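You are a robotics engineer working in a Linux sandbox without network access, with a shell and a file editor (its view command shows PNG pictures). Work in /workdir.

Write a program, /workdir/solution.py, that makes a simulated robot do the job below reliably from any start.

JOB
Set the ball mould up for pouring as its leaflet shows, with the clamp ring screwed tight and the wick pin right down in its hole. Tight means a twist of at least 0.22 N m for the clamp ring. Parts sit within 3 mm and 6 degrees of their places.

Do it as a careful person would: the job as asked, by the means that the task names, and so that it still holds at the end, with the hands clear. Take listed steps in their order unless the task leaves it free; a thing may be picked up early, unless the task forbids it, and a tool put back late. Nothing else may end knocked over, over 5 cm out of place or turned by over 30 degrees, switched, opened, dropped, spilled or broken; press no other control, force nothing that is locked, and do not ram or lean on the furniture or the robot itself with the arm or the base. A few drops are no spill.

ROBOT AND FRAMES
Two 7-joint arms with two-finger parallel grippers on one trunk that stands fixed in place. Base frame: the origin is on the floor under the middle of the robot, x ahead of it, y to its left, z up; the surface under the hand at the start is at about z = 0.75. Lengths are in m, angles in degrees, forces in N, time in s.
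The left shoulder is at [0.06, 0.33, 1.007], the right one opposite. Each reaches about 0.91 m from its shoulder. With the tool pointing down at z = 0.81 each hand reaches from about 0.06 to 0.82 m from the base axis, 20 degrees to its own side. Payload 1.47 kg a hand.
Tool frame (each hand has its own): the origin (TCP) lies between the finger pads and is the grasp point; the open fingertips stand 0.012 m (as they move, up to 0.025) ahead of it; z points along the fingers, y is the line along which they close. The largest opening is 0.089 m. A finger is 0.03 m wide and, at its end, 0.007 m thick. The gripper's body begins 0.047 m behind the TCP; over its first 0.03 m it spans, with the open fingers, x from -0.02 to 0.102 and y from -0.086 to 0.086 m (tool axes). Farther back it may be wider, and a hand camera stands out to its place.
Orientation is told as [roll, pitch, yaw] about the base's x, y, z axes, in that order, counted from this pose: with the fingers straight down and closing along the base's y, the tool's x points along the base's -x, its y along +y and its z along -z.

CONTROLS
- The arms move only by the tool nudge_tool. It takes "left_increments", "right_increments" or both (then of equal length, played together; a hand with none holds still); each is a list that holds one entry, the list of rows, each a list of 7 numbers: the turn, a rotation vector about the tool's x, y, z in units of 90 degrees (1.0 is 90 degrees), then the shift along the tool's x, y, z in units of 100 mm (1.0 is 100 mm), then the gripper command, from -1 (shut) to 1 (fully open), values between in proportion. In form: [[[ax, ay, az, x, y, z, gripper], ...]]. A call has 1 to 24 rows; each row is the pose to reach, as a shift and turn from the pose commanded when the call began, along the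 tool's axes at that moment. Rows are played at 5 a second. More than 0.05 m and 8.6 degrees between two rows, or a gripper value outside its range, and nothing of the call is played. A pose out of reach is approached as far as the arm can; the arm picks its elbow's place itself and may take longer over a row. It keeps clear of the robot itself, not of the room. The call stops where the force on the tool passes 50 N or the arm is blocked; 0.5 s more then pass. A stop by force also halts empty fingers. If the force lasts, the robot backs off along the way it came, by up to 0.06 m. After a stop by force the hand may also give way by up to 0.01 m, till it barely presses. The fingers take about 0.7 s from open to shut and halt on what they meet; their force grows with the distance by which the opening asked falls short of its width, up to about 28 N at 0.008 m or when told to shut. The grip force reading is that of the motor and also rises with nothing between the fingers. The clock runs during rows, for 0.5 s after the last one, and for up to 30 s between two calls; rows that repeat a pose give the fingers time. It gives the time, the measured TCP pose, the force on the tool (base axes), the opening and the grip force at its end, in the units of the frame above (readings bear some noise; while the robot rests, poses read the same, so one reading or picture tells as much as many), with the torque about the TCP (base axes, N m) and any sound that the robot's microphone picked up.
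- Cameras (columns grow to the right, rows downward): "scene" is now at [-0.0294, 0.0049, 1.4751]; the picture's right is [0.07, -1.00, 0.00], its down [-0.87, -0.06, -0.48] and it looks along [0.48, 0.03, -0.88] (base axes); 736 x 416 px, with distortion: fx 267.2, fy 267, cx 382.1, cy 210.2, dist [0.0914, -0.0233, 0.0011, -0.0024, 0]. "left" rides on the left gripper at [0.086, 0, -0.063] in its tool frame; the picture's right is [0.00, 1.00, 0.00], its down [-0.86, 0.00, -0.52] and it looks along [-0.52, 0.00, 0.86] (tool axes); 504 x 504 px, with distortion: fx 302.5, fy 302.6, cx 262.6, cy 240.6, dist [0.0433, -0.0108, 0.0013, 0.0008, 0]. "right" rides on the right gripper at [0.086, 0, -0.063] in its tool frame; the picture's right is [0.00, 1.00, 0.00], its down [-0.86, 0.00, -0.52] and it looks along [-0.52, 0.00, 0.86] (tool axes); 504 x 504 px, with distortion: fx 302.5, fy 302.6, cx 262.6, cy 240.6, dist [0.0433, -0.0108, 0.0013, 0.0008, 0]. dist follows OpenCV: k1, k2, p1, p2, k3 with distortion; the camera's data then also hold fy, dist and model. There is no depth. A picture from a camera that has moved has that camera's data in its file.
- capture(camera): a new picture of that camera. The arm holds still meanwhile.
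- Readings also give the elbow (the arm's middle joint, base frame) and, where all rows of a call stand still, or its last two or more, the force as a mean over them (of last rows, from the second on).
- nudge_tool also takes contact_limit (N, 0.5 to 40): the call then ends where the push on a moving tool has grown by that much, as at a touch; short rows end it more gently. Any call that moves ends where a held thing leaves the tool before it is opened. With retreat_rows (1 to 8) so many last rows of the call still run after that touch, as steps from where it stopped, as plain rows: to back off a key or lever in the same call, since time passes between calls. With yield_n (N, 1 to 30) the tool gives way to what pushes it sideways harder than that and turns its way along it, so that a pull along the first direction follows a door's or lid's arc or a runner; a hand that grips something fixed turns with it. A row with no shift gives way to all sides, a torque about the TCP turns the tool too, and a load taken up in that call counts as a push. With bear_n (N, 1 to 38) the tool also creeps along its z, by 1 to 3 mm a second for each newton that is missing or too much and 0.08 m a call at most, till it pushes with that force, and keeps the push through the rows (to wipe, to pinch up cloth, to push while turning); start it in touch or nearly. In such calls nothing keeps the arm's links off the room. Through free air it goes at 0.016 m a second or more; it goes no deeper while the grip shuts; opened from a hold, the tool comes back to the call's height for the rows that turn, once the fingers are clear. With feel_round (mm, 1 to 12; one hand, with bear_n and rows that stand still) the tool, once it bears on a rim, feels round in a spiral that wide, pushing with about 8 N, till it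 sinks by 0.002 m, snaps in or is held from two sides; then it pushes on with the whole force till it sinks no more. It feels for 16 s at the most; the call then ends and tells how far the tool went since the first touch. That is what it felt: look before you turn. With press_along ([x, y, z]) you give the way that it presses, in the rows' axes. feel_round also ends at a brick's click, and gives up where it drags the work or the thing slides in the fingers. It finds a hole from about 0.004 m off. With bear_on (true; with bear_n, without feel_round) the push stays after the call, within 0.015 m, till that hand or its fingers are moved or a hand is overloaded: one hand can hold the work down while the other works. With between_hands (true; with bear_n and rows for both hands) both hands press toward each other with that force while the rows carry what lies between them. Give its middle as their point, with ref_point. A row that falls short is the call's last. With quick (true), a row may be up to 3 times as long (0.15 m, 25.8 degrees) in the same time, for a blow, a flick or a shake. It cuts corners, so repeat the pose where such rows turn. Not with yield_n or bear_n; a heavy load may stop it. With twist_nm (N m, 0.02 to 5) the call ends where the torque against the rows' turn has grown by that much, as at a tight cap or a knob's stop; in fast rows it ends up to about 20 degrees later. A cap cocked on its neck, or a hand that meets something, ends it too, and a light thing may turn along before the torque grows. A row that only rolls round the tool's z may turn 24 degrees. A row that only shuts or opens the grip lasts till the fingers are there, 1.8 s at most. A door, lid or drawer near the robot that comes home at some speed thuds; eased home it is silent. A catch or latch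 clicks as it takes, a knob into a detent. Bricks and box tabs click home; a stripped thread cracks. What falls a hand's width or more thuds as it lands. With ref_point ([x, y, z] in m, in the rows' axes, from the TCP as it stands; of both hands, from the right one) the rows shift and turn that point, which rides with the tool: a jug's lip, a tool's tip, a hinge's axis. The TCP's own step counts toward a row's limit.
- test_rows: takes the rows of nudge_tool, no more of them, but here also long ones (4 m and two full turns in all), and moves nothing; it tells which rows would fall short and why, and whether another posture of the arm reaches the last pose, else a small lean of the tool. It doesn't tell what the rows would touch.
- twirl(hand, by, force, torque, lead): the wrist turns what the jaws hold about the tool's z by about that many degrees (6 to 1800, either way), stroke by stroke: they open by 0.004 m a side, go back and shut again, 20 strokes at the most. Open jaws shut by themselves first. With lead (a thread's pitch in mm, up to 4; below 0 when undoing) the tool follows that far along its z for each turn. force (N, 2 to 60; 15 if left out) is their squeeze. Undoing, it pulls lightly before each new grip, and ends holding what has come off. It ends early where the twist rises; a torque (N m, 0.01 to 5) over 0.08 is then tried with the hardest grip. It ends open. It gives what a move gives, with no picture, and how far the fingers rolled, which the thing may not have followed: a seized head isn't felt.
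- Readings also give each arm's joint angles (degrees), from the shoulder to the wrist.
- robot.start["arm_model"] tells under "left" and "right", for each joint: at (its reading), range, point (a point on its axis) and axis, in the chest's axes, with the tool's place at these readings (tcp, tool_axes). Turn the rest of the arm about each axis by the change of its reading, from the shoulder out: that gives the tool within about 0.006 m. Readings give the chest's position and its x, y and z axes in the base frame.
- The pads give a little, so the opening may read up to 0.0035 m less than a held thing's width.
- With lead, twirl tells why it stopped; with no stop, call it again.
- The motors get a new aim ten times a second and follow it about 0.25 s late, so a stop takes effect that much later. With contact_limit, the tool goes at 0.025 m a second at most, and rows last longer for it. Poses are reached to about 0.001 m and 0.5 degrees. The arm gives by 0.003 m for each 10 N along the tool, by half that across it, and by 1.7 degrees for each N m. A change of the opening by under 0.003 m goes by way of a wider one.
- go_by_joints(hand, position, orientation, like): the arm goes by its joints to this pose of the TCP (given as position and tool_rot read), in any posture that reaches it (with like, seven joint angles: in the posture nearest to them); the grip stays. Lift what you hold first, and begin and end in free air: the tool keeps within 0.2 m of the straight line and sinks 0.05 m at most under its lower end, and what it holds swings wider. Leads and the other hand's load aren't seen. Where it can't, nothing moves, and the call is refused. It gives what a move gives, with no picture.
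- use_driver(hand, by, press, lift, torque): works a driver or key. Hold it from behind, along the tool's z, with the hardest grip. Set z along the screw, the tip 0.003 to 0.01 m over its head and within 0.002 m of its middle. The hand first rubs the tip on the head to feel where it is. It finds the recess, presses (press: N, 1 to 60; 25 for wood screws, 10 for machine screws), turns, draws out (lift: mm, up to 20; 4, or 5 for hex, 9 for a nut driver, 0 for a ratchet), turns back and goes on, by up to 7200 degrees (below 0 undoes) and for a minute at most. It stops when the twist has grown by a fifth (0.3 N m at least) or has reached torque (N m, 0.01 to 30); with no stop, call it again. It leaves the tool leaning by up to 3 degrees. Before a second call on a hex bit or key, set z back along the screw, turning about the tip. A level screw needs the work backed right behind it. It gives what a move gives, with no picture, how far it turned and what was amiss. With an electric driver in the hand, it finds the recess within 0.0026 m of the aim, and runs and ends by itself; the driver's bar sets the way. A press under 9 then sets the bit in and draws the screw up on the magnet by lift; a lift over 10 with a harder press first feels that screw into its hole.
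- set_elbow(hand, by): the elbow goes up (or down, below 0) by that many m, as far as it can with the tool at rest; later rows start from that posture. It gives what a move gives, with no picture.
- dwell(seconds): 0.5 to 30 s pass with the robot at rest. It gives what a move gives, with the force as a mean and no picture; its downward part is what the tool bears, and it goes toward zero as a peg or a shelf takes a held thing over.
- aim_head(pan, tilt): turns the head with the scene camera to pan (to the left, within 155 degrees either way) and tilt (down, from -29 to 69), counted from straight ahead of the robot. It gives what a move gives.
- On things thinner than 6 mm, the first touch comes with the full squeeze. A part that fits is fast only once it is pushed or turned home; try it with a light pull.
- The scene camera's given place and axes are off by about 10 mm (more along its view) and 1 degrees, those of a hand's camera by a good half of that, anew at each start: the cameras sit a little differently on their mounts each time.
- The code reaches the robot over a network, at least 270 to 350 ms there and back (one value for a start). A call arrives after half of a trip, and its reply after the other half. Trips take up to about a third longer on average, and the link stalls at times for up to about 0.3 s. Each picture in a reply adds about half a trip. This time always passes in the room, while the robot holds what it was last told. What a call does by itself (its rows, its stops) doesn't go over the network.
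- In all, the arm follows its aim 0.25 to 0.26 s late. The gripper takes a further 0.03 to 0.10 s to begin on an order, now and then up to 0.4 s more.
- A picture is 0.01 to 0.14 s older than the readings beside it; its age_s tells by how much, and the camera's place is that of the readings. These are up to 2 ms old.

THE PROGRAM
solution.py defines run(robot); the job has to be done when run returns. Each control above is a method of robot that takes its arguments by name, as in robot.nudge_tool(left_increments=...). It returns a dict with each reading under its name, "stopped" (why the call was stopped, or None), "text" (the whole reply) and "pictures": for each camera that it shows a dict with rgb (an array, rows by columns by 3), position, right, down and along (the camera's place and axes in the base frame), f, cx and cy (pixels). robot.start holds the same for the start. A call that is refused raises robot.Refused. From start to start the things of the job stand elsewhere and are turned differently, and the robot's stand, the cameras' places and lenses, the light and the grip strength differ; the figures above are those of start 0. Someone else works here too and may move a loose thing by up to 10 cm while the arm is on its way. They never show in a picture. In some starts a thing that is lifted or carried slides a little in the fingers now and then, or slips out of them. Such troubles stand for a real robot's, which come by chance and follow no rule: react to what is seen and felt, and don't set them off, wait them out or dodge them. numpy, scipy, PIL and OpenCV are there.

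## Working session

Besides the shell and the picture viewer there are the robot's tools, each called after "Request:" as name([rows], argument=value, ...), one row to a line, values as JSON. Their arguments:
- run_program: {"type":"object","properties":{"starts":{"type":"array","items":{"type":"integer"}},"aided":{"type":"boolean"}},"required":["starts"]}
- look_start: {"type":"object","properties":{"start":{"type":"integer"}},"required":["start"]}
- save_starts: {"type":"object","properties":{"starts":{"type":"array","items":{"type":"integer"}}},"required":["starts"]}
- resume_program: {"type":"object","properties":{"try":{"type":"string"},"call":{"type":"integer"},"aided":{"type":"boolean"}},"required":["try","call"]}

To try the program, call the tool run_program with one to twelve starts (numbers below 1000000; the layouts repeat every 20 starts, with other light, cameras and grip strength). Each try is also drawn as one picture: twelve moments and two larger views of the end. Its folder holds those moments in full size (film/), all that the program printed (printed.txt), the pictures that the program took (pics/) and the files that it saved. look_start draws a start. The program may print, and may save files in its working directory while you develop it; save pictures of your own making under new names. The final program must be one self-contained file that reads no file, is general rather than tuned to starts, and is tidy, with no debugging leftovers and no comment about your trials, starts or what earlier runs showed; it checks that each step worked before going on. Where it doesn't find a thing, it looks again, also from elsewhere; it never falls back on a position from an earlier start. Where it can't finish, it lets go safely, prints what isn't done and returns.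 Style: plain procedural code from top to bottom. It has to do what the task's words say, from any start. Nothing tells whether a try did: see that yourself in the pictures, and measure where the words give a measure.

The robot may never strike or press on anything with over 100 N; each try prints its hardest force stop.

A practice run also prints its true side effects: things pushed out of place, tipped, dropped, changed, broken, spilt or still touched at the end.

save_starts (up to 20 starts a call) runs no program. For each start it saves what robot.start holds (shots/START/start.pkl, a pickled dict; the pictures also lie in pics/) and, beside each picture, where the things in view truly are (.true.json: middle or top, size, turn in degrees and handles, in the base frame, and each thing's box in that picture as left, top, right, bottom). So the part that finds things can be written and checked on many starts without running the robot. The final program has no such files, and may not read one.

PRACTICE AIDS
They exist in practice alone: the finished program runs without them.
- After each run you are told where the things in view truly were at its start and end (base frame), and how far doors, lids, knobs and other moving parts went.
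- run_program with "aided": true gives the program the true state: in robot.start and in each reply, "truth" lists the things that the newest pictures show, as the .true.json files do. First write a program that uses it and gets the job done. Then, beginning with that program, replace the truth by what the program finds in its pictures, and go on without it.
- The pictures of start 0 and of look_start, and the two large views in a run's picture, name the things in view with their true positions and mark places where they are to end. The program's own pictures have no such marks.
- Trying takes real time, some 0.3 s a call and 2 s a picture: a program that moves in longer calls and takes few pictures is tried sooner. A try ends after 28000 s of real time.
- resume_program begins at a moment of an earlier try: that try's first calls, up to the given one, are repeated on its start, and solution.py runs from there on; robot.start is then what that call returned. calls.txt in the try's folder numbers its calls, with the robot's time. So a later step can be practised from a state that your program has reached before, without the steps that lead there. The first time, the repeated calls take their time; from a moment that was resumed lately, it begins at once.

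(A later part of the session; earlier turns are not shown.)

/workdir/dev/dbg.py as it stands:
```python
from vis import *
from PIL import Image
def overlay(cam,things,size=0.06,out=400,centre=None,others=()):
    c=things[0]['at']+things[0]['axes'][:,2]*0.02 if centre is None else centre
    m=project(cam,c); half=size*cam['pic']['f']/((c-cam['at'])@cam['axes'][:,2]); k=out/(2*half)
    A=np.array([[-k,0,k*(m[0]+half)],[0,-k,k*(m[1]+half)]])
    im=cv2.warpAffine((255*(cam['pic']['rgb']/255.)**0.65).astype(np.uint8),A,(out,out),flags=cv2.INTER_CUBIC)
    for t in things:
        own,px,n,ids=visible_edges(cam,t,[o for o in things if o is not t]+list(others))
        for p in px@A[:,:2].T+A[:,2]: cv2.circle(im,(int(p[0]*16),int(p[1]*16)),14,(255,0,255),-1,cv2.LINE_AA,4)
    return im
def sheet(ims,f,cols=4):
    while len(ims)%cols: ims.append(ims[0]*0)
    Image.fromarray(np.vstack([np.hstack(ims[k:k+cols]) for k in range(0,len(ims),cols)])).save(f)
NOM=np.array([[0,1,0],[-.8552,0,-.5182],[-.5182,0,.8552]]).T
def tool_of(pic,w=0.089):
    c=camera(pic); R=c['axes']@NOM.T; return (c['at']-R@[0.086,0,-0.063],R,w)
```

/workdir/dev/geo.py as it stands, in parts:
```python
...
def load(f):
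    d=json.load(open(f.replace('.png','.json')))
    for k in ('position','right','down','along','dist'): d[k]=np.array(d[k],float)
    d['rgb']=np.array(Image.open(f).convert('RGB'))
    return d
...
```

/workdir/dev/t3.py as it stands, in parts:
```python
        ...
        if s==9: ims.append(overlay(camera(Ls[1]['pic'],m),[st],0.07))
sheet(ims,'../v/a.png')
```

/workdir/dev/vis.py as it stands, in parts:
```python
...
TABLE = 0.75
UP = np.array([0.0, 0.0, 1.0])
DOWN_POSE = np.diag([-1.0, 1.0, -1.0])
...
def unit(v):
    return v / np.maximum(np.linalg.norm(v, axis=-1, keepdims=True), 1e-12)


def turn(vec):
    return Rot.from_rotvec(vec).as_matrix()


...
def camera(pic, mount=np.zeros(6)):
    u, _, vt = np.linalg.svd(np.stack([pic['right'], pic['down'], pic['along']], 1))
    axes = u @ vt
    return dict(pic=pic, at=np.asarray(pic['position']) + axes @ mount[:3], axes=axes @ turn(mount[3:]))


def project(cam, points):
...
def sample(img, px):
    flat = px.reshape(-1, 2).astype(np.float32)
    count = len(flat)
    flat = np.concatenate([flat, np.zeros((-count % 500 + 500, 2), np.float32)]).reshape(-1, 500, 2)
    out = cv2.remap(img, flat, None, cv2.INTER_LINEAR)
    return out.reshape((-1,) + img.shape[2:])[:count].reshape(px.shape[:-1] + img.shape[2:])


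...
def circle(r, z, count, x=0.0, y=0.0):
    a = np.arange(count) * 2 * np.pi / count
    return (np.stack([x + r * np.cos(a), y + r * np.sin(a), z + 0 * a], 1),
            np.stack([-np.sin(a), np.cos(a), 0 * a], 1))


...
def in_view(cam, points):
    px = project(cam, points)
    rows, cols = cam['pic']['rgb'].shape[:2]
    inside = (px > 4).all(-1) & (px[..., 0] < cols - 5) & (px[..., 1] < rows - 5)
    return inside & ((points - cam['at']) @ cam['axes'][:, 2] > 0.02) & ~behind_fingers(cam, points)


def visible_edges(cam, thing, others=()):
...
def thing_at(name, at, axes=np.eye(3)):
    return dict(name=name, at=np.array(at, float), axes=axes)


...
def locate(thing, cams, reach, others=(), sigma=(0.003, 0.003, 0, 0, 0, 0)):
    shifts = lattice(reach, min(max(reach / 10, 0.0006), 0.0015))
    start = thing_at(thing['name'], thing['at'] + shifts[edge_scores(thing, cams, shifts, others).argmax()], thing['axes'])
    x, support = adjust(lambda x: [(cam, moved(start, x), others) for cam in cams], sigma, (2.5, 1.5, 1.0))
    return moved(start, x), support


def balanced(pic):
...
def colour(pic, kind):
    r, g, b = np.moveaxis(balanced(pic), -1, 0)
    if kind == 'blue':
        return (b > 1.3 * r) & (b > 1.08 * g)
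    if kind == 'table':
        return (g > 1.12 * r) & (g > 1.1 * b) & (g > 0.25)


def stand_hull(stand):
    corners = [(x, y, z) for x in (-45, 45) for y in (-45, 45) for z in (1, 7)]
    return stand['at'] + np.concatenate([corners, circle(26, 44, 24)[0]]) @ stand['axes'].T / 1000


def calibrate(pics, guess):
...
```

View /workdir/v/a.png

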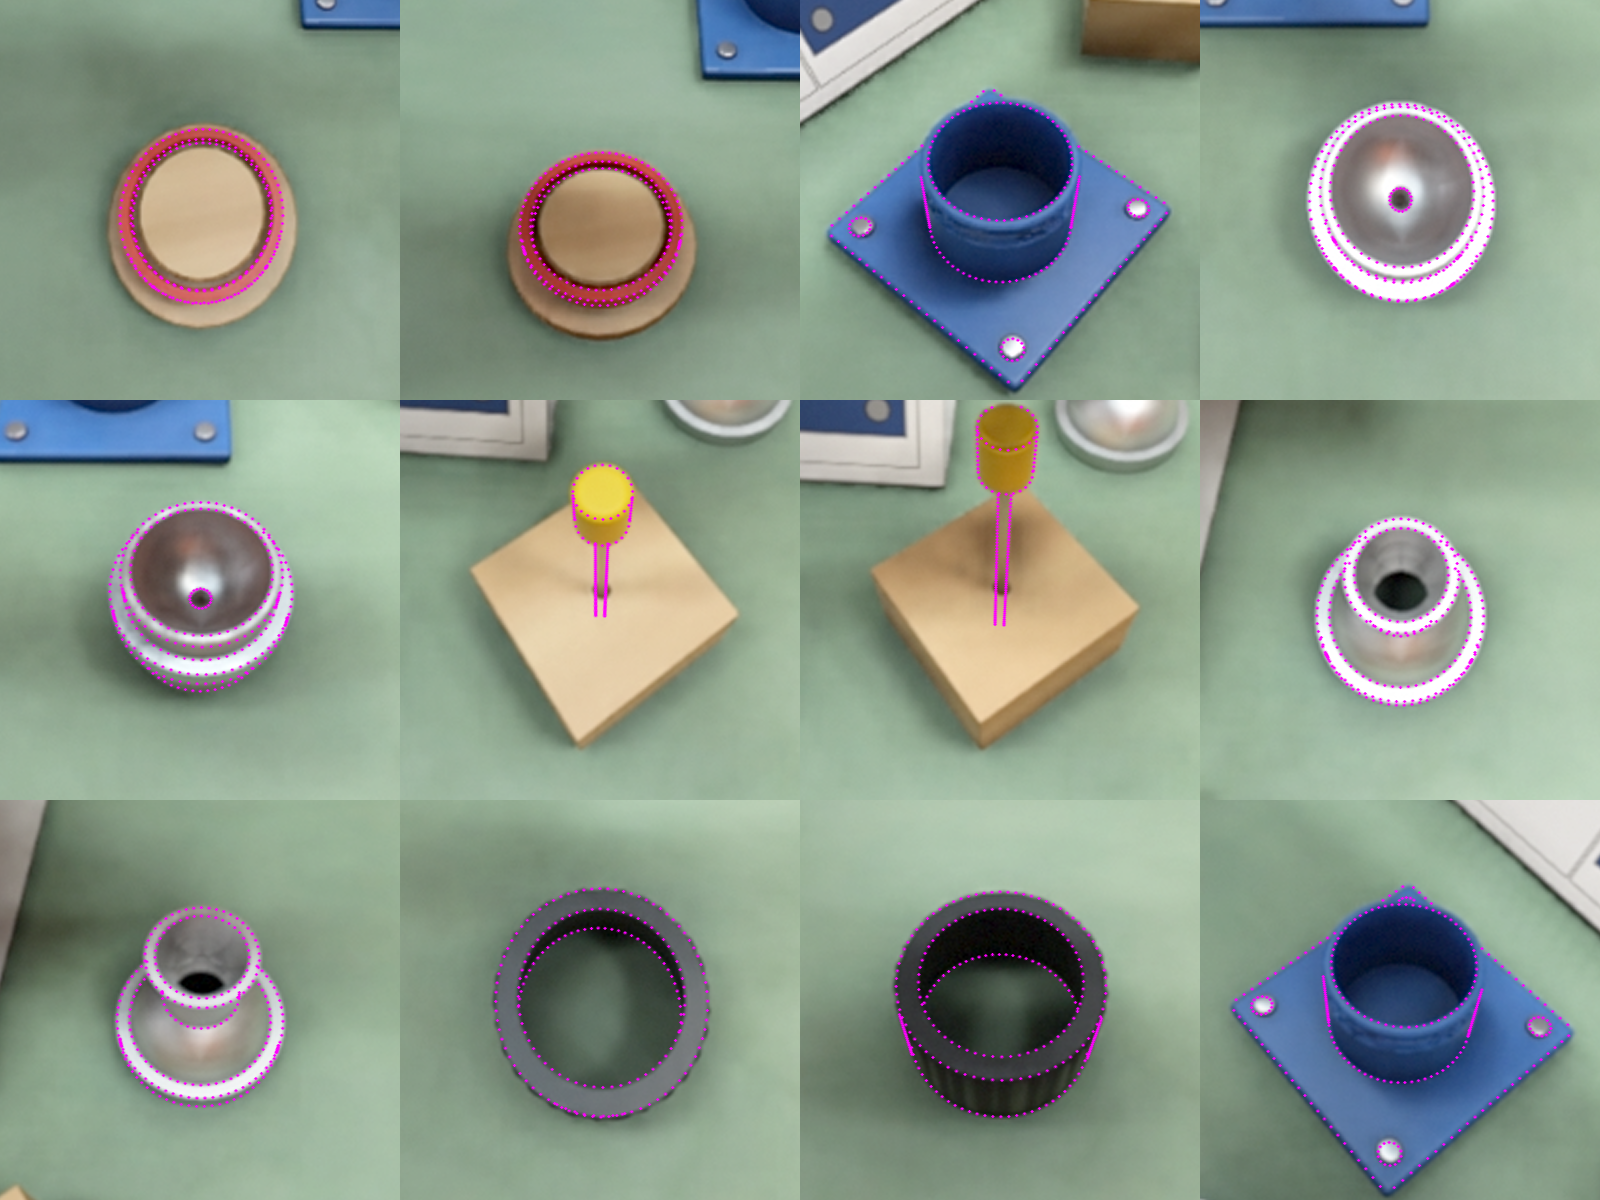

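```bash
cd /workdir/dev; cat > t4.py <<'EOF'
from dbg import *
import itertools
np.set_printoptions(suppress=True,linewidth=170,precision=2)
rng=np.random.default_rng(0)
pic0=dict(f=302.5,fy=302.6,cx=262.6,cy=240.6,dist=np.zeros(5),rgb=np.zeros((504,504,3),np.uint8))
st=thing_at('stand',[0,0,0.75])
def info(v):
    yaw,pitch,dx,dy,z=v
    Rz=turn(UP*np.radians(yaw)); R=Rz@turn(np.array([0,1,0])*np.radians(pitch))@DOWN_POSE
    at=Rz@[dx,dy,0]+[0,0,z]
    A=R@NOM; pic=dict(pic0,position=at+R@[0.086,0,-0.063],right=A[:,0],down=A[:,1],along=A[:,2],tool=(at,R,0.089))
    cam=camera(pic)
    if not in_view(cam,stand_hull(st)).all(): return None
    m=project(cam,stand_hull(st))
    if m.min()<30 or m.max()>474: return None
    own,px,n,_=visible_edges(cam,st)
    f=lambda x:(project(camera(pic,x[:6]),st['at']+x[6:9]+own@turn(UP*x[9]).T)*n).sum(1)
    J=np.stack([(f(np.eye(10)[k]*1e-5)-f(np.zeros(10)))/1e-5 for k in range(10)],1)
    C=J[:,:6]@np.diag([2e-4**2]*3+[8e-4**2]*3)@J[:,:6].T+np.eye(len(J))*1.5**2
    return J.T@np.linalg.solve(C,J)
p=NOM.T@(np.array([0,0,0.03])-[0.086,0,-0.063])
G=np.zeros((3,10));G[:,:3]=np.eye(3);G[:,3:6]=np.array([np.cross(e,p) for e in np.eye(3)]).T
def q(I):
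    C=np.linalg.inv(I+np.diag(np.array([0.01]*3+[0.008]*3+[1,1,0.0003,1])**-2.))
    return np.sqrt(np.diag(G@C@G.T))*1e3,np.degrees(np.sqrt(np.diag(C)[3:6]))
c=[]
for v in itertools.product((-50,0,50,100),(-30,-15,0,15),(-0.08,-0.04,0,0.04),(-0.08,0,0.08),(0.89,1.0)):
    I=info(v)
    if I is not None: c.append((v,I))
for n in (4,5,6):
    sel=list(rng.choice(len(c),n))
    cost=lambda s:(lambda a,b:(a**2).sum()+(b**2).sum()*4)(*q(sum(c[k][1] for k in s)))
    for it in range(3):
        for j in range(n): sel[j]=min(range(len(c)),key=lambda k:cost(sel[:j]+[k]+sel[j+1:]))
    print(n,[c[k][0] for k in sel],q(sum(c[k][1] for k in sel)))
print(q(sum(info(v) for v in [(0,0,0.04,0,0.92),(-50,0,-0.04,0,0.915),(0,-19,-0.08,0,0.89),(55,0,0.01,0,0.915),(100,0,-0.03,0,0.905)])))
EOF
python3 t4.py
```

```text
4 [(-50, 15, 0.04, -0.08, 0.89), (100, -30, -0.08, -0.08, 0.89), (100, 0, 0.04, 0.08, 0.89), (-50, -15, 0, 0.08, 0.89)] (array([0.21, 0.24, 0.3 ]), array([0.1 , 0.09, 0.09]))
5 [(100, 0, 0.04, 0.08, 0.89), (-50, 15, 0.04, -0.08, 0.89), (-50, -15, 0, 0.08, 0.89), (100, 15, -0.08, 0, 0.89), (100, -30, -0.08, -0.08, 0.89)] (array([0.19, 0.22, 0.27]), array([0.09, 0.08, 0.08]))
6 [(-50, 15, 0.04, -0.08, 0.89), (-50, -15, 0, 0.08, 0.89), (100, 0, 0.04, 0.08, 0.89), (100, -30, -0.04, 0, 0.89), (100, 15, 0.04, -0.08, 0.89), (100, 15, -0.08, 0, 0.89)] (array([0.17, 0.2 , 0.25]), array([0.08, 0.08, 0.07]))
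(array([0.29, 0.31, 0.34]), array([0.12, 0.16, 0.18]))
```

```bash
cd /workdir/dev; cat > mot.py <<'EOF'


CAMERA_AT = np.array([0.086, 0.0, -0.063])
CAMERA_AXES = np.array([[0, 1, 0], [-0.8552, 0, -0.5182], [-0.5182, 0, 0.8552]]).T
OPEN = 0.089
SIDE = {'left': 1, 'right': -1}
state = {}


def facing(yaw, pitch=0.0):
    return Rot.from_euler('yz', [pitch, yaw], degrees=True).as_matrix() @ DOWN_POSE


def tip_ahead(width):
    return 0.025 - 0.056 * (1 - math.sqrt(1 - ((width / 2 - 0.007) / 0.058) ** 2))


def call(control, **arguments):
    reply = getattr(state['robot'], control)(**arguments)
    state['reading'] = reply
    return reply


def tool(hand):
    reading = state['reading']
    axes = Rot.from_euler('xyz', reading[hand + '_tool_rot'], degrees=True).as_matrix() @ DOWN_POSE
    return np.array(reading[hand + '_position']) + state['offset'][hand], axes


def opening(hand):
    return state['reading'][hand + '_gripper_width']


def rows_to(hand, waypoints, step, swing=7.5):
    start, frame = tool(hand)
    at, axes, rows = start, frame, []
    for goal, goal_axes in waypoints:
        spin = Rot.from_matrix(axes.T @ goal_axes).as_rotvec()
        count = math.ceil(max(np.linalg.norm(goal - at) / step, np.degrees(np.linalg.norm(spin)) / swing, 1e-6))
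        for t in np.arange(1, count + 1) / count:
            rows.append([*Rot.from_matrix(frame.T @ axes @ turn(spin * t)).as_rotvec(degrees=True) / 90,
                         *(frame.T @ (at + (goal - at) * t - start) * 10), 2 * state['grip'][hand] / OPEN - 1])
        at, axes = goal, goal_axes
    return [[float(v) for v in row] for row in rows]


def play(hand, rows, **options):
    return call('nudge_tool', **{hand + '_increments': [rows]}, **options)


def move(hand, at, axes=None, step=0.035, within=None, **options):
    at, axes = np.array(at, float), tool(hand)[1] if axes is None else axes
    for _ in range(6):
        rows = rows_to(hand, [(at, axes)], step)
        reply = play(hand, (rows + rows[-1:])[:24], **options)
        if reply['stopped']:
            return False
        if len(rows) < 24:
            break
    for _ in range(3 if within else 0):
        now, frame = tool(hand)
        if np.linalg.norm(now - at) < within and Rot.from_matrix(frame.T @ axes).magnitude() < 0.005:
            break
        if play(hand, rows_to(hand, [(at, axes)], step) * 2, **options)['stopped']:
            return False
    return True


def grip(hand, width, rows=4):
    state['grip'][hand] = float(np.clip(width, 0, OPEN))
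    play(hand, [[0, 0, 0, 0, 0, 0, 2 * state['grip'][hand] / OPEN - 1]] * rows)
    return opening(hand)


def look(hand):
    pic = state['robot'].capture(camera=hand)['pictures'][hand]
    nominal = camera(pic)
    axes = nominal['axes'] @ CAMERA_AXES.T
    at = nominal['at'] - axes @ CAMERA_AT
    state['offsets'][hand].append(at - state['reading'][hand + '_position'])
    state['offset'][hand] = np.median(state['offsets'][hand], 0)
    pic['tool'] = (at, axes, opening(hand))
    return camera(pic, state['mount'][hand])


def park(hand):
    at, axes = tool(hand)
    if at[2] < 0.98:
        move(hand, [at[0], at[1], 1.0])
    move(hand, [0.28, 0.40 * SIDE[hand], 1.08], facing(0), step=0.045)


def rectify(cam, img, xs, ys, z):
    x, y = np.meshgrid(xs, ys, indexing='ij')
    return sample(img, project(cam, np.stack([x, y, z + 0 * x], -1)))


def spot_stand(cam):
    xs, ys = np.arange(0.15, 0.95, 0.003), np.arange(-0.5, 0.5, 0.003)
    blue, table = (rectify(cam, colour(cam['pic'], kind).astype(np.float32), xs, ys, TABLE + 0.02) > 0.5 for kind in ('blue', 'table'))
    count, labels, stats, middles = cv2.connectedComponentsWithStats(blue.astype(np.uint8))
    best, found = 0.5, None
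    for k in range(1, count):
        area = stats[k, 4] * 0.003 ** 2
        if 0.004 < area < 0.016:
            blob = (labels == k).astype(np.uint8)
            around = cv2.dilate(blob, np.ones((13, 13), np.uint8)) > cv2.dilate(blob, np.ones((5, 5), np.uint8))
            merit = table[around].mean() * min(area / 0.007, 1)
            if merit > best:
                best, found = merit, np.array([xs[0] + middles[k, 1] * 0.003, ys[0] + middles[k, 0] * 0.003, TABLE])
    return found


CALIBRATION_VIEWS = ((20, -20, -0.08, 0.0, 0.91), (-45, 10, -0.02, -0.04, 0.90), (-45, -15, 0.0, 0.08, 0.90),
                     (95, 0, -0.07, 0.03, 0.90), (95, -20, 0.01, -0.05, 0.91))


def begin(robot):
    state.update(robot=robot, reading=robot.start, grip={h: OPEN for h in SIDE}, mount={h: np.zeros(6) for h in SIDE},
                 offset={h: np.zeros(3) for h in SIDE}, offsets={h: [] for h in SIDE}, stand={})


def calibrate_hand(hand, guess):
    side, pics = SIDE[hand], []
    move(hand, guess + [-0.1, 0.05 * side, 0.25], facing(0), step=0.045)
    for yaw, pitch, dx, dy, z in CALIBRATION_VIEWS:
        move(hand, [guess[0] + dx, guess[1] + dy * side, z], facing(yaw * side, pitch))
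        pics.append(look(hand)['pic'])
    state['mount'][hand], state['stand'][hand], support = calibrate(pics, guess)
    return pics, support
EOF
cat > dbgrun.py <<'EOF'


import pickle
np.set_printoptions(suppress=True, linewidth=170, precision=2)
LOG = []
def keep(tag, hand, cam, things=()):
    LOG.append(dict(tag=tag, hand=hand, pic={k: v for k, v in cam['pic'].items() if k not in ('slopes', 'tint')}, mount=state['mount'].get(hand), things=list(things), reading={k: v for k, v in state['reading'].items() if k != 'pictures'}))
def dump():
    pickle.dump(dict(log=LOG, stand=state['stand'], mount=state['mount'], offset=state['offset']), open('log.pkl', 'wb'))
def rd(hand, tag=''):
    r = state['reading']
    print(tag, 't', r['time_s'], 'p', tool(hand)[0] * 1e3, r[hand + '_tool_rot'], 'F', r[hand + '_contact_force'], 'T', r[hand + '_wrist_torque'], 'w', r[hand + '_gripper_width'], r[hand + '_grasp_force'], r['stopped'], [(k, v) for k, v in r.items() if not any(s in k for s in ('left', 'right', 'chest', 'head', 'text', 'time_s', 'stopped', 'truth', 'pictures'))])
EOF
cat > e4.py <<'EOF'
NM={'lower':'lower mould half','upper':'upper mould half','seal':'mould seal','ring':'clamp ring','pin':'wick pin'}
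REST={'lower':0.75,'upper':0.75,'seal':0.768,'ring':0.75,'pin':0.758}
HOLD={'lower':(0.052,0.0225),'seal':(0.052,-0.001),'upper':(0.052,0.0015),'ring':(0.060,0.015),'pin':(0.012,0.083)}
SEAT={'lower':0.023,'seal':0.053,'upper':0.058,'ring':0.040,'pin':0.030}
CLEAR={'lower':0.055,'seal':0.074,'upper':0.074,'ring':0.114,'pin':0.114}
def run(robot):
    begin(robot)
    T={t['name']:np.array(t['centre']) for t in robot.start['truth']}
    try:
        g=spot_stand(camera(robot.start['pictures']['scene']))
        park('right')
        for h in SIDE:
            pics,sup=calibrate_hand(h,g); print(h,state['mount'][h]*1e3,state['stand'][h]['at']*1e3,sup,state['offset'][h]*1e3)
            if h=='left':
                move(h,[g[0]-0.14,g[1]+0.22,0.9],facing(0))
                for w in (0.089,0.06,0.052,0.03,0.012):
                    grip(h,w); move(h,[g[0]-0.14,g[1]+0.22,0.785]); move(h,[g[0]-0.14,g[1]+0.22,0.755],step=0.002,contact_limit=2); rd(h,'touch %.3f'%w)
                    move(h,[g[0]-0.14,g[1]+0.22,0.785])
                grip(h,OPEN)
            park(h)
        placed=[]; last=None
        for n in ('lower','seal','upper','ring','pin'):
            p=T[NM[n]]; h='left' if p[1]>0 else 'right'; A=facing(0)
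            if last and last!=h: park(last)
            last=h
            w,hz=HOLD[n]
            move(h,[p[0],p[1],0.93],A); move(h,[p[0],p[1],0.89],A)
            cam=look(h); t,sup=locate(thing_at(n,[p[0],p[1],REST[n]]),[cam],0.006,[thing_at('block',[p[0],p[1],0.75])] if n=='pin' else [thing_at('rest',[p[0],p[1],0.75])] if n=='seal' else []); keep(n+' above',h,cam,[t]); print(n,t['at']*1e3,sup)
            grip(h,w+0.022)
            G=t['at']+UP*(hz+tip_ahead(w))
            move(h,G+UP*0.03,A,within=0.001); move(h,G,A,within=0.0004,contact_limit=5); rd(h,'at grasp')
            cam=look(h); keep(n+' open',h,cam,[t])
            grip(h,w-0.008); rd(h,'closed')
            cam=look(h); t,sup=locate(t,[cam],0.003); keep(n+' closed',h,cam,[t])
            at,ax=tool(h); rel=ax.T@(t['at']-at); rax=ax.T; print('  rel',rel*1e3,sup)
            held=lambda: thing_at(n,tool(h)[0]+tool(h)[1]@rel,tool(h)[1]@rax)
            S=state['stand'][h]['at']; up=S[2]+CLEAR[n]-t['at'][2]
            move(h,at+UP*max(up,0.03),A,step=0.02); rd(h,'lifted')
            goal=S+UP*CLEAR[n]-A@rel
            move(h,goal,A,step=0.02,within=0.0004); rd(h,'hover')
            cam=look(h); keep(n+' hover',h,cam,[held(),state['stand'][h]]+placed)
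            move(h,goal+UP*(SEAT[n]-CLEAR[n]-0.008),A,step=0.004,contact_limit=5); rd(h,'down'); print('  bottom',(held()['at']-S)*1e3)
            call('dwell',seconds=0.5); rd(h,'dwell')
            cam=look(h); keep(n+' down',h,cam,[held(),state['stand'][h]]+placed)
            if n=='ring':
                r=call('twirl',hand=h,by=1080,force=20,torque=0.3,lead=2); print(r['text'][:200].split('time_s')[0], r['text'].split('head pan')[-1]); rd(h,'twirl')
                state['grip'][h]=opening(h)
            grip(h,w+0.015); move(h,tool(h)[0]*[1,1,0]+UP*0.92); grip(h,OPEN)
            placed.append(thing_at(n,S+UP*SEAT[n]))
            move(h,S+[-0.04,0,0.17],A); cam=look(h); keep(n+' done',h,cam,placed[::-1]+[state['stand'][h]])
            print([ (t['name'],t['centre'],t['foot_top_z'],t['tilt']) for t in call('dwell',seconds=0.5)['truth'] if t['name']==NM[n]])
        park(last)
    finally:
        dump()
EOF
cat vis.py mot.py dbgrun.py e4.py > ../solution.py
cat > show.py <<'EOF'
import sys,pickle
from dbg import *
d=pickle.load(open(f'../runs/{sys.argv[1]}/log.pkl','rb'))
pat=sys.argv[2].split(',') if len(sys.argv)>2 else ['']
size=int(sys.argv[3]) if len(sys.argv)>3 else 320
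ims=[]
for L in d['log']:
    if L['things'] and any(p in L['tag'] for p in pat):
        t=L['things'][0]
        im=overlay(camera(L['pic'],L['mount']),L['things'],0.065,size,centre=t['at']+t['axes'][:,2]*(0.05 if t['name']=='pin' else 0.01)); cv2.putText(im,L['tag'],(2,12),0,0.45,(255,255,0)); ims.append(im)
sheet(ims,'../v/a.png',min(len(ims),1680//size))
EOF
```

```text
(no output)
```

Request:
run_program(starts=[1], aided=true)

```text
start 1: the program ran to its end; ended at 335 s after 194 calls; force stops 0; side effects: none; picture: runs/006_start1/film.png
truly, at the start (base frame, m): lower mould half middle [0.352, 0.097, 0.77], turned 75.0 degrees; upper mould half middle [0.443, -0.013, 0.774], turned -118.0 degrees; mould seal middle [0.587, 0.074, 0.77], turned 117.0 degrees; wick pin middle [0.6, -0.192, 0.807], turned 77.0 degrees; clamp ring middle [0.415, -0.143, 0.767], turned 167.0 degrees; pin block middle [0.601, -0.193, 0.767], turned -103.0 degrees; wooden star middle [0.46, 0.305, 0.808], turned -90.0 degrees; advent candle middle [0.54, 0.305, 0.808], turned 90.0 degrees; seal rest middle [0.587, 0.074, 0.761], turned 117.0 degrees; star block middle [0.5, 0.305, 0.765], turned -90.0 degrees; dish ring middle [0.71, -0.57, 0.768], turned -70.0 degrees; ring rest middle [0.71, -0.57, 0.757], turned -90.0 degrees; candle cup middle [0.41, 0.442, 0.778], turned 90.0 degrees
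truly, at the end (base frame, m): lower mould half middle [0.559, -0.04, 0.794], turned -49.0 degrees; upper mould half middle [0.559, -0.04, 0.832], turned -55.0 degrees; mould seal middle [0.559, -0.04, 0.806], turned -19.0 degrees; wick pin middle [0.561, -0.038, 0.826], turned 77.0 degrees; clamp ring middle [0.415, -0.186, 0.767], turned 163.0 degrees; candle cup middle [0.41, 0.442, 0.778], turned 90.0 degrees; wooden star middle [0.46, 0.305, 0.808], turned -90.0 degrees; candle cup middle [0.41, 0.494, 0.778], turned 90.0 degrees; candle cup middle [0.41, 0.546, 0.778], turned 90.0 degrees; cup block middle [0.41, 0.52, 0.761], turned -90.0 degrees; candle cup middle [0.41, 0.598, 0.778], turned 90.0 degrees; advent candle middle [0.54, 0.305, 0.808], turned 90.0 degrees; star block middle [0.5, 0.305, 0.765], turned -90.0 degrees; stepped holder middle [0.57, 0.52, 0.786], turned -90.0 degrees
asp t 233.2 p [ 414.51 -142.51  799.63] [0.2, -0.2, -0.1] F [-0.4, 0.3, 0.0] T [-0.01, 0.0, 0.0] w 0.0822 0.2 stopped in row 1 (right hand): the force on the tool changed by as much as was asked; the commanded pose now lies on the row's line, as far along as the tool got []
closed t 235.6 p [ 414.5  -142.65  798.32] [0.2, -0.2, -0.1] F [0.3, -0.1, -0.6] T [0.0, 0.04, 0.02] w 0.052 0.0 None []
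  rel [ 3.4   0.96 48.32] 0.07769990730238997
lifted t 238.4 p [ 414.99 -142.57  912.83] [-0.1, 0.0, 0.0] F [-0.7, 0.3, 0.1] T [0.01, 0.02, 0.04] w 0.052 0.1 None []
hover t 245.0 p [563.49 -40.87 912.83] [-0.2, 0.0, 0.0] F [-0.6, 0.5, 0.0] T [-0.02, -0.01, -0.01] w 0.052 0.1 None []
down t 250.5 p [562.99 -39.65 838.33] [0.3, 0.1, -0.1] F [0.0, -0.5, -0.4] T [0.01, -0.01, 0.02] w 0.052 0.0 stopped in row 21 (right hand): the force on the tool changed by as much as was asked; the commanded pose now lies on the row's line, as far along as the tool got []
  bottom [-0.01  1.57 39.63]
dwell t 251.8 p [562.99 -39.65 838.63] [0.3, 0.1, -0.1] F [-0.1, 0.3, -0.1] T [-0.01, 0.01, -0.03] w 0.052 0.2 None []
 , tilt: [0.2, 55.3]
fingers rolled: 310.0
strokes: 2
stopped: the grip shut on nothing
twirl t 275.4 p [559.58 -38.11 854.63] [-0.3, 0.2, -130.1] F [0.7, -0.9, 0.4] T [0.0, -0.02, -0.01] w 0.0286 21.7 the grip shut on nothing [('fingers rolled', 310.0), ('strokes', 2)]
[('clamp ring', [0.415, -0.186, 0.767], [0.75, 0.785], 0)]
pin [ 599.34 -191.4   758.  ] 0.4907752243985667
at grasp t 302.1 p [ 598.58 -191.41  866.03] [0.0, 0.2, 0.2] F [-0.3, 0.2, 0.8] T [0.03, 0.01, 0.01] w 0.0337 0.1 None []
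closed t 304.6 p [ 599.38 -191.45  864.72] [0.0, 0.1, 0.2] F [-0.4, -0.8, 0.1] T [-0.06, -0.03, -0.02] w 0.0118 15.4 None []
  rel [ -0.14  -0.62 106.73] 0.6211086128818364
lifted t 307.3 p [ 600.65 -191.07  972.63] [0.0, 0.0, -0.1] F [-0.1, 0.4, 0.3] T [0.01, 0.02, 0.0] w 0.0118 15.8 None []
hover t 313.8 p [559.15 -39.07 971.33] [0.0, 0.0, -0.1] F [-0.2, 0.6, 0.9] T [0.0, -0.02, 0.03] w 0.0118 15.0 None []
down t 320.2 p [558.92 -39.69 883.63] [0.1, -0.1, 0.3] F [0.0, 1.1, 0.1] T [0.01, -0.07, -0.01] w 0.0118 14.9 stopped in row 24 (right hand): the force on the tool changed by as much as was asked; the commanded pose now lies on the row's line, as far along as the tool got []
  bottom [-0.27 -0.13 26.51]
dwell t 321.5 p [558.82 -39.59 883.63] [0.0, -0.1, 0.3] F [-0.2, -0.1, 0.0] T [0.04, -0.06, 0.02] w 0.0118 15.5 None []
[('wick pin', [0.561, -0.038, 0.826], [0.777, 0.875], 3)]
```

```bash
cd /workdir/dev; head -62 ../runs/006_start1/printed.txt | cut -c1-210; python3 show.py 006_start1 "" 275
```

```text
left [  2.62   1.5  -12.2   -1.85  -2.48   3.46] [561.18 -39.87 750.23] 0.7297124829139474 [ 0.8   0.16 -0.45]
touch 0.089 t 31.9 p [419.2  191.46 761.95] [0.3, 0.0, -0.2] F [0.3, 0.1, -0.2] T [0.0, 0.0, -0.01] w 0.0886 0.0 stopped in row 14 (left hand): the force on the tool changed by as much as was asked; the command
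touch 0.060 t 39.4 p [419.   191.66 771.05] [0.4, 0.0, -0.2] F [0.0, 0.5, 0.9] T [-0.03, 0.01, 0.01] w 0.0601 0.0 stopped in row 10 (left hand): the force on the tool changed by as much as was asked; the comman
touch 0.052 t 46.3 p [418.9  191.16 772.55] [0.4, 0.0, -0.2] F [-0.4, 0.6, 0.0] T [0.01, -0.02, -0.03] w 0.052 0.0 stopped in row 8 (left hand): the force on the tool changed by as much as was asked; the comman
touch 0.030 t 52.9 p [419.   190.76 774.55] [0.4, 0.0, -0.2] F [-0.1, 0.7, 2.5] T [-0.03, 0.03, 0.0] w 0.03 0.2 stopped in row 7 (left hand): the force on the tool changed by as much as was asked; the commanded
touch 0.012 t 59.7 p [418.1  191.96 774.85] [0.4, 0.0, -0.2] F [0.6, 0.0, -0.3] T [-0.01, -0.02, 0.0] w 0.0122 0.0 stopped in row 7 (left hand): the force on the tool changed by as much as was asked; the comman
right [ 1.04  1.81 -9.45  7.7  -2.04 -1.2 ] [559.52 -39.99 750.4 ] 0.8168296710416985 [-0.88  0.18 -0.21]
lower [353.41  97.13 750.  ] 0.6678082191780822
at grasp t 110.2 p [352.83  96.98 793.3 ] [0.0, 0.0, 0.2] F [0.4, 0.3, -0.5] T [-0.01, 0.0, 0.01] w 0.0735 0.1 None []
closed t 112.6 p [352.91  96.96 793.46] [0.0, 0.0, 0.2] F [0.3, -0.4, 0.9] T [-0.01, 0.0, -0.01] w 0.0501 13.7 None []
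  rel [-0.5  -0.43 43.53] 0.4559706818021523
lifted t 114.8 p [352.42  98.79 847.83] [0.0, 0.0, 0.2] F [-1.2, 0.1, -1.7] T [0.02, -0.04, -0.03] w 0.0501 13.8 None []
hover t 122.2 p [560.82 -39.31 848.23] [0.0, -0.2, 0.0] F [1.8, 0.1, -1.7] T [0.02, 0.01, 0.0] w 0.0501 13.8 None []
down t 125.5 p [560.72 -39.28 816.66] [0.0, -0.3, 0.0] F [0.2, 0.0, 0.2] T [-0.02, -0.03, -0.04] w 0.0501 13.4 stopped in row 10 (left hand): the force on the tool changed by as much as was asked; the commanded
  bottom [ 0.28  0.17 22.9 ]
dwell t 126.8 p [560.72 -39.28 816.66] [0.0, -0.3, 0.0] F [0.4, 0.1, -0.2] T [-0.01, -0.01, 0.01] w 0.0501 14.7 None []
[('lower mould half', [0.559, -0.039, 0.794], [0.773, 0.814], 0)]
seal [587.74  73.8  768.  ] 0.7729468599033816
at grasp t 150.9 p [587.82  73.42 788.79] [0.0, 0.0, 0.0] F [-0.9, -0.1, 0.2] T [0.01, 0.0, -0.01] w 0.0739 0.2 None []
closed t 153.5 p [587.82  73.42 788.79] [0.0, 0.0, 0.0] F [0.4, 0.2, 0.6] T [-0.03, -0.03, -0.01] w 0.0519 15.0 None []
  rel [-0.58 -0.81 20.77] 0.4119151772434395
lifted t 155.6 p [589.55  73.53 845.67] [0.0, 0.0, 0.0] F [-0.1, -0.3, 0.0] T [-0.01, -0.04, 0.0] w 0.0519 15.0 None []
hover t 161.5 p [560.85 -39.37 843.67] [0.1, 0.1, 0.0] F [0.0, 0.0, -0.2] T [0.0, 0.02, -0.03] w 0.0519 14.8 None []
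down t 164.3 p [561.22 -39.58 823.09] [-0.4, -0.4, 0.0] F [0.1, -0.3, 0.9] T [0.04, -0.03, -0.01] w 0.0519 14.6 stopped in row 7 (left hand): the force on the tool changed by as much as was asked; the commanded
  bottom [ 0.77 -0.65 52.09]
dwell t 165.6 p [561.32 -38.68 822.99] [-0.4, -0.4, 0.0] F [0.1, 0.6, 0.2] T [-0.01, -0.01, 0.02] w 0.0519 15.1 None []
[('mould seal', [0.561, -0.039, 0.806], [0.803, 0.808], 0)]
upper [442.6  -12.84 750.  ] 0.8930103855570051
at grasp t 198.0 p [443.06 -13.42 773.8 ] [0.2, 0.0, 0.1] F [-0.7, -0.2, -0.9] T [-0.02, 0.01, 0.01] w 0.0742 0.1 None []
closed t 200.5 p [443.   -13.43 773.72] [0.2, 0.0, -0.4] F [-0.2, -0.3, -0.3] T [0.0, -0.01, 0.05] w 0.0519 15.2 None []
  rel [-0.13 -0.03 23.76] 0.5180420655041715
lifted t 202.9 p [442.71 -13.32 848.76] [-0.3, 0.0, 0.0] F [0.5, -0.5, -0.1] T [0.01, 0.01, 0.04] w 0.0519 15.0 None []
hover t 209.0 p [559.11 -40.22 848.66] [0.1, -0.2, 0.1] F [0.1, 0.0, -0.9] T [0.0, -0.03, -0.01] w 0.0519 15.2 None []
down t 211.8 p [559.9  -38.53 831.02] [-0.2, 0.2, 0.0] F [0.4, 0.4, -0.1] T [-0.01, -0.01, 0.01] w 0.0519 15.3 stopped in row 7 (right hand): the force on the tool changed by as much as was asked; the commanded
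  bottom [ 0.43  1.36 56.86]
dwell t 213.2 p [560.   -38.43 831.32] [-0.2, 0.1, 0.0] F [0.6, -0.8, -1.1] T [0.02, -0.01, -0.01] w 0.0519 15.3 None []
[('upper mould half', [0.559, -0.039, 0.832], [0.808, 0.856], 0)]
ring [ 414.66 -142.82  750.  ] 0.9141760010933465
at grasp t 233.2 p [ 414.51 -142.51  799.63] [0.2, -0.2, -0.1] F [-0.4, 0.3, 0.0] T [-0.01, 0.0, 0.0] w 0.0822 0.2 stopped in row 1 (right hand): the force on the tool changed by as much as was asked; the comma
closed t 235.6 p [ 414.5  -142.65  798.32] [0.2, -0.2, -0.1] F [0.3, -0.1, -0.6] T [0.0, 0.04, 0.02] w 0.052 0.0 None []
  rel [ 3.4   0.96 48.32] 0.07769990730238997
lifted t 238.4 p [ 414.99 -142.57  912.83] [-0.1, 0.0, 0.0] F [-0.7, 0.3, 0.1] T [0.01, 0.02, 0.04] w 0.052 0.1 None []
hover t 245.0 p [563.49 -40.87 912.83] [-0.2, 0.0, 0.0] F [-0.6, 0.5, 0.0] T [-0.02, -0.01, -0.01] w 0.052 0.1 None []
down t 250.5 p [562.99 -39.65 838.33] [0.3, 0.1, -0.1] F [0.0, -0.5, -0.4] T [0.01, -0.01, 0.02] w 0.052 0.0 stopped in row 21 (right hand): the force on the tool changed by as much as was asked; the commanded 
  bottom [-0.01  1.57 39.63]
dwell t 251.8 p [562.99 -39.65 838.63] [0.3, 0.1, -0.1] F [-0.1, 0.3, -0.1] T [-0.01, 0.01, -0.03] w 0.052 0.2 None []
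 , tilt: [0.2, 55.3]
fingers rolled: 310.0
strokes: 2
stopped: the grip shut on nothing
twirl t 275.4 p [559.58 -38.11 854.63] [-0.3, 0.2, -130.1] F [0.7, -0.9, 0.4] T [0.0, -0.02, -0.01] w 0.0286 21.7 the grip shut on nothing [('fingers rolled', 310.0), ('strokes', 2)]
[('clamp ring', [0.415, -0.186, 0.767], [0.75, 0.785], 0)]
pin [ 599.34 -191.4   758.  ] 0.4907752243985667
at grasp t 302.1 p [ 598.58 -191.41  866.03] [0.0, 0.2, 0.2] F [-0.3, 0.2, 0.8] T [0.03, 0.01, 0.01] w 0.0337 0.1 None []
closed t 304.6 p [ 599.38 -191.45  864.72] [0.0, 0.1, 0.2] F [-0.4, -0.8, 0.1] T [-0.06, -0.03, -0.02] w 0.0118 15.4 None []
  rel [ -0.14  -0.62 106.73] 0.6211086128818364
lifted t 307.3 p [ 600.65 -191.07  972.63] [0.0, 0.0, -0.1] F [-0.1, 0.4, 0.3] T [0.01, 0.02, 0.0] w 0.0118 15.8 None []
hover t 313.8 p [559.15 -39.07 971.33] [0.0, 0.0, -0.1] F [-0.2, 0.6, 0.9] T [0.0, -0.02, 0.03] w 0.0118 15.0 None []
down t 320.2 p [558.92 -39.69 883.63] [0.1, -0.1, 0.3] F [0.0, 1.1, 0.1] T [0.01, -0.07, -0.01] w 0.0118 14.9 stopped in row 24 (right hand): the force on the tool changed by as much as was asked; the commanded
  bottom [-0.27 -0.13 26.51]
dwell t 321.5 p [558.82 -39.59 883.63] [0.0, -0.1, 0.3] F [-0.2, -0.1, 0.0] T [0.04, -0.06, 0.02] w 0.0118 15.5 None []
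[('wick pin', [0.561, -0.038, 0.826], [0.777, 0.875], 3)]
```

View /workdir/v/a.png

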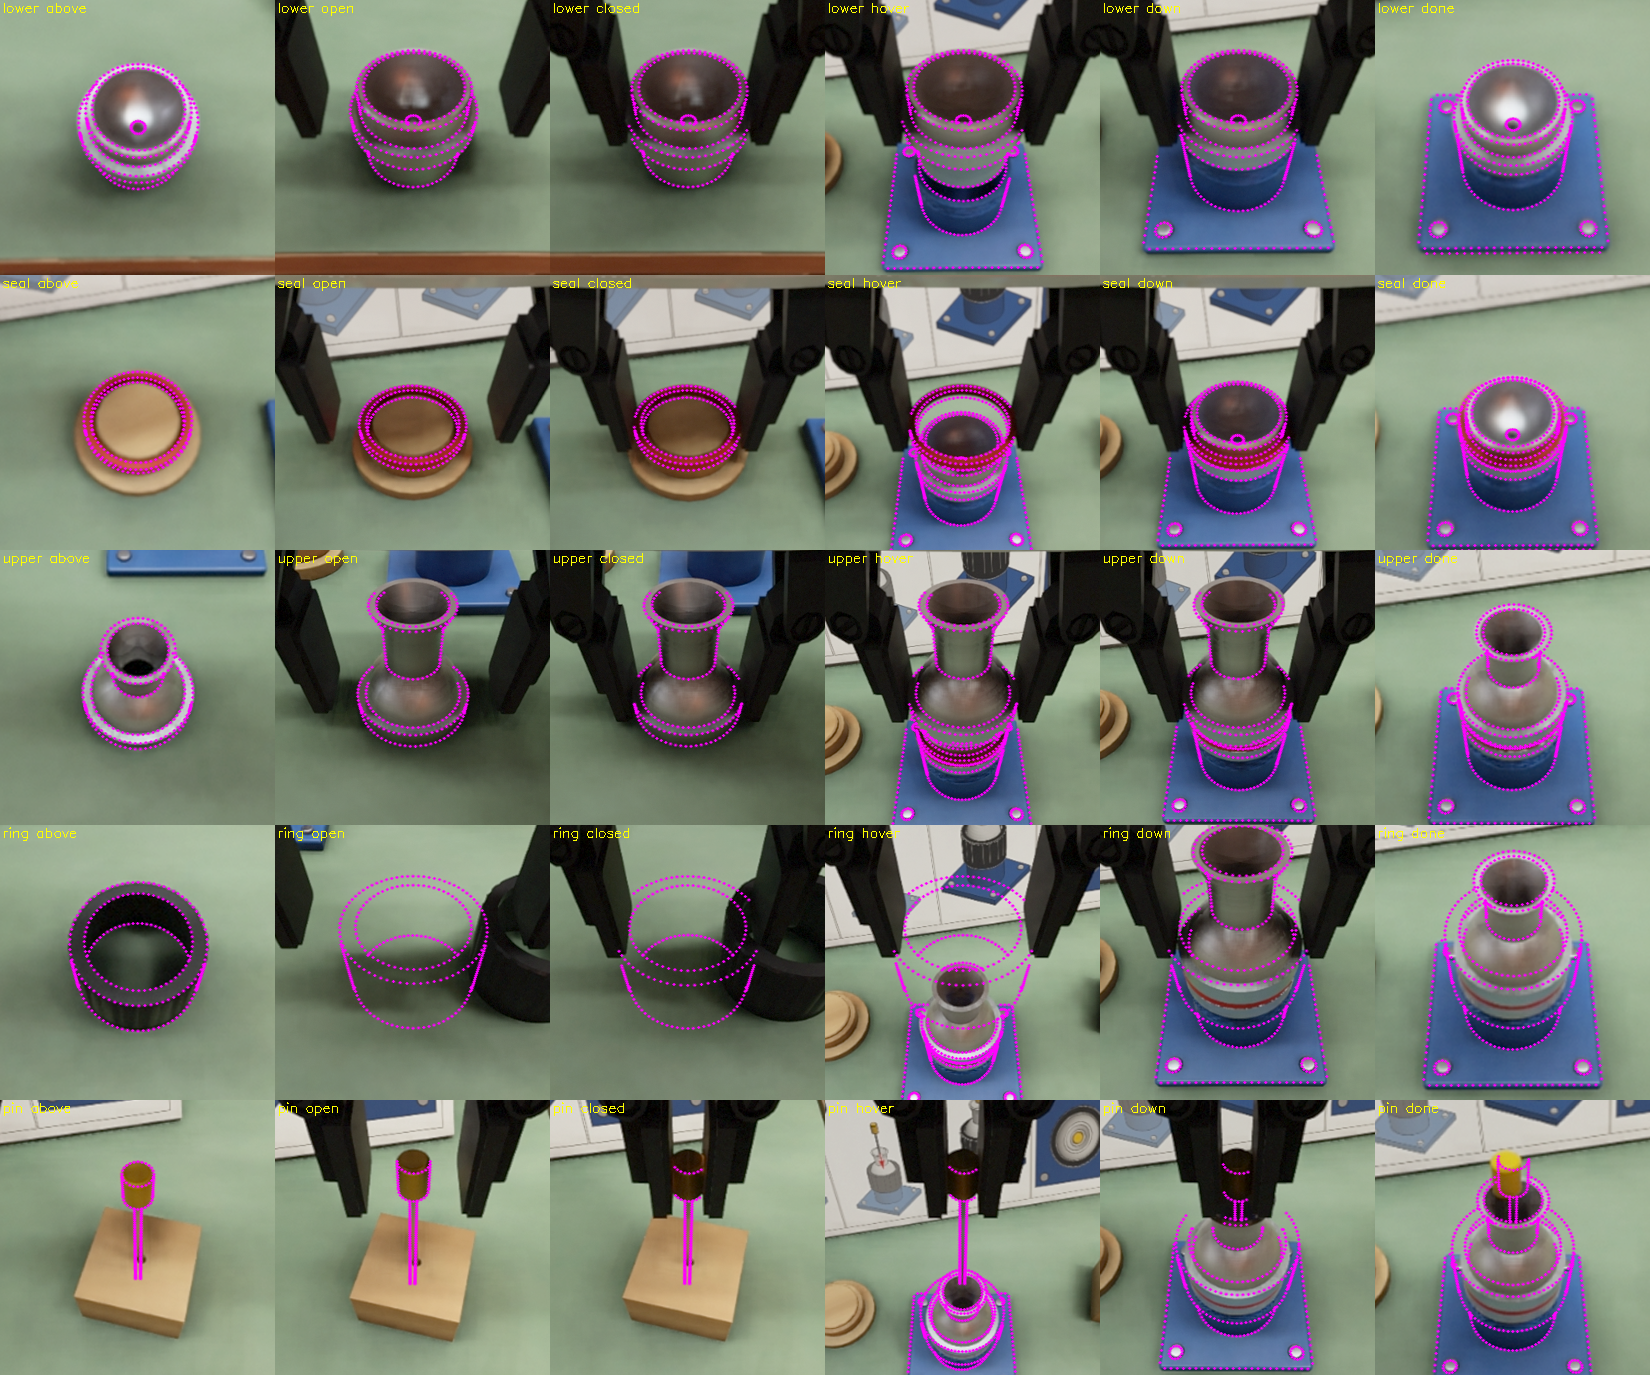

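```bash
cd /workdir/dev; cat > t5.py <<'EOF'
import pickle,time
from dbg import *
np.set_printoptions(suppress=True,linewidth=170,precision=2)
M=pickle.load(open('mounts.pkl','rb'))
K={'seal red':('mould seal',24.3,23),'rest wood':('mould seal',10,21.5),'ring top':('clamp ring',26,35),'ring in':('clamp ring',8,0),'pin head':('wick pin',2.5,102),'block':('wick pin',20,34),'lower bowl':('lower mould half',13,41),'lower flange':('lower mould half',24,30),'upper dome':('upper mould half',18,18),'upper flange':('upper mould half',24,8),'around':('upper mould half',40,0)}
acc={k:[] for k in K}
for s in (0,1,6,9):
    d=pickle.load(open(f'../runs/005_start{s}/log.pkl','rb')); T={t['name']:np.array(t['centre']) for t in d['truth']}
    for L in d['log'][1:]:
        L['pic']['tool']=tool_of(L['pic']); c=camera(L['pic'],M[s,L['hand']])
        for k,(n,r,z) in K.items():
            P=circle(r,z,24)[0]/1e3+T[n]*[1,1,0]+[0,0,0.75]
            if in_view(c,P).all() and unit(c['at']-P[0])[2]>0.8: acc[k].append(np.median(sample(balanced(L['pic']),project(c,P)),0))
for k,v in acc.items():
    v=np.array(v); print('%-13s'%k,len(v),'g',np.percentile(v[:,1],[0,10,50,90,100]),'r/g',np.percentile(v[:,0]/v[:,1],[0,10,50,90,100]),'b/g',np.percentile(v[:,2]/v[:,1],[0,10,50,90,100]))
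EOF
python3 t5.py
```

```text
seal red      30 g [0.24 0.3  0.44 0.55 0.72] r/g [1.83 2.16 2.7  3.88 4.25] b/g [0.65 0.72 0.81 0.87 0.9 ]
rest wood     38 g [0.75 0.88 1.23 1.36 1.52] r/g [1.03 1.09 1.16 1.27 1.33] b/g [0.61 0.65 0.7  0.75 0.78]
ring top      14 g [0.22 0.26 0.49 0.67 0.77] r/g [0.87 0.88 0.9  0.94 0.95] b/g [0.96 0.98 1.01 1.05 1.06]
ring in       21 g [0.18 0.26 0.46 0.56 0.71] r/g [0.71 0.73 0.76 0.83 0.86] b/g [0.75 0.77 0.8  0.85 0.92]
pin head      11 g [1.05 1.12 1.37 1.48 1.48] r/g [1.   1.   1.07 1.19 1.21] b/g [0.19 0.19 0.3  0.39 0.45]
block         21 g [0.79 0.9  1.21 1.34 1.39] r/g [1.02 1.07 1.14 1.21 1.33] b/g [0.61 0.63 0.69 0.74 0.76]
lower bowl    30 g [0.37 0.41 0.53 0.66 0.7 ] r/g [0.93 0.96 1.03 1.13 1.16] b/g [0.93 0.95 0.99 1.01 1.03]
lower flange  29 g [0.63 1.01 1.33 1.65 1.72] r/g [0.86 0.89 0.92 0.98 1.  ] b/g [0.95 0.98 1.01 1.04 1.07]
upper dome    25 g [0.55 0.62 0.75 0.81 0.83] r/g [0.89 0.9  0.93 0.97 1.07] b/g [0.83 0.85 0.88 0.92 0.98]
upper flange  26 g [1.05 1.17 1.46 1.75 1.97] r/g [0.88 0.88 0.9  0.94 0.98] b/g [0.97 0.99 1.03 1.05 1.05]
around        22 g [0.61 0.81 0.95 1.06 1.1 ] r/g [0.75 0.77 0.78 0.79 0.83] b/g [0.78 0.78 0.79 0.81 0.82]
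```

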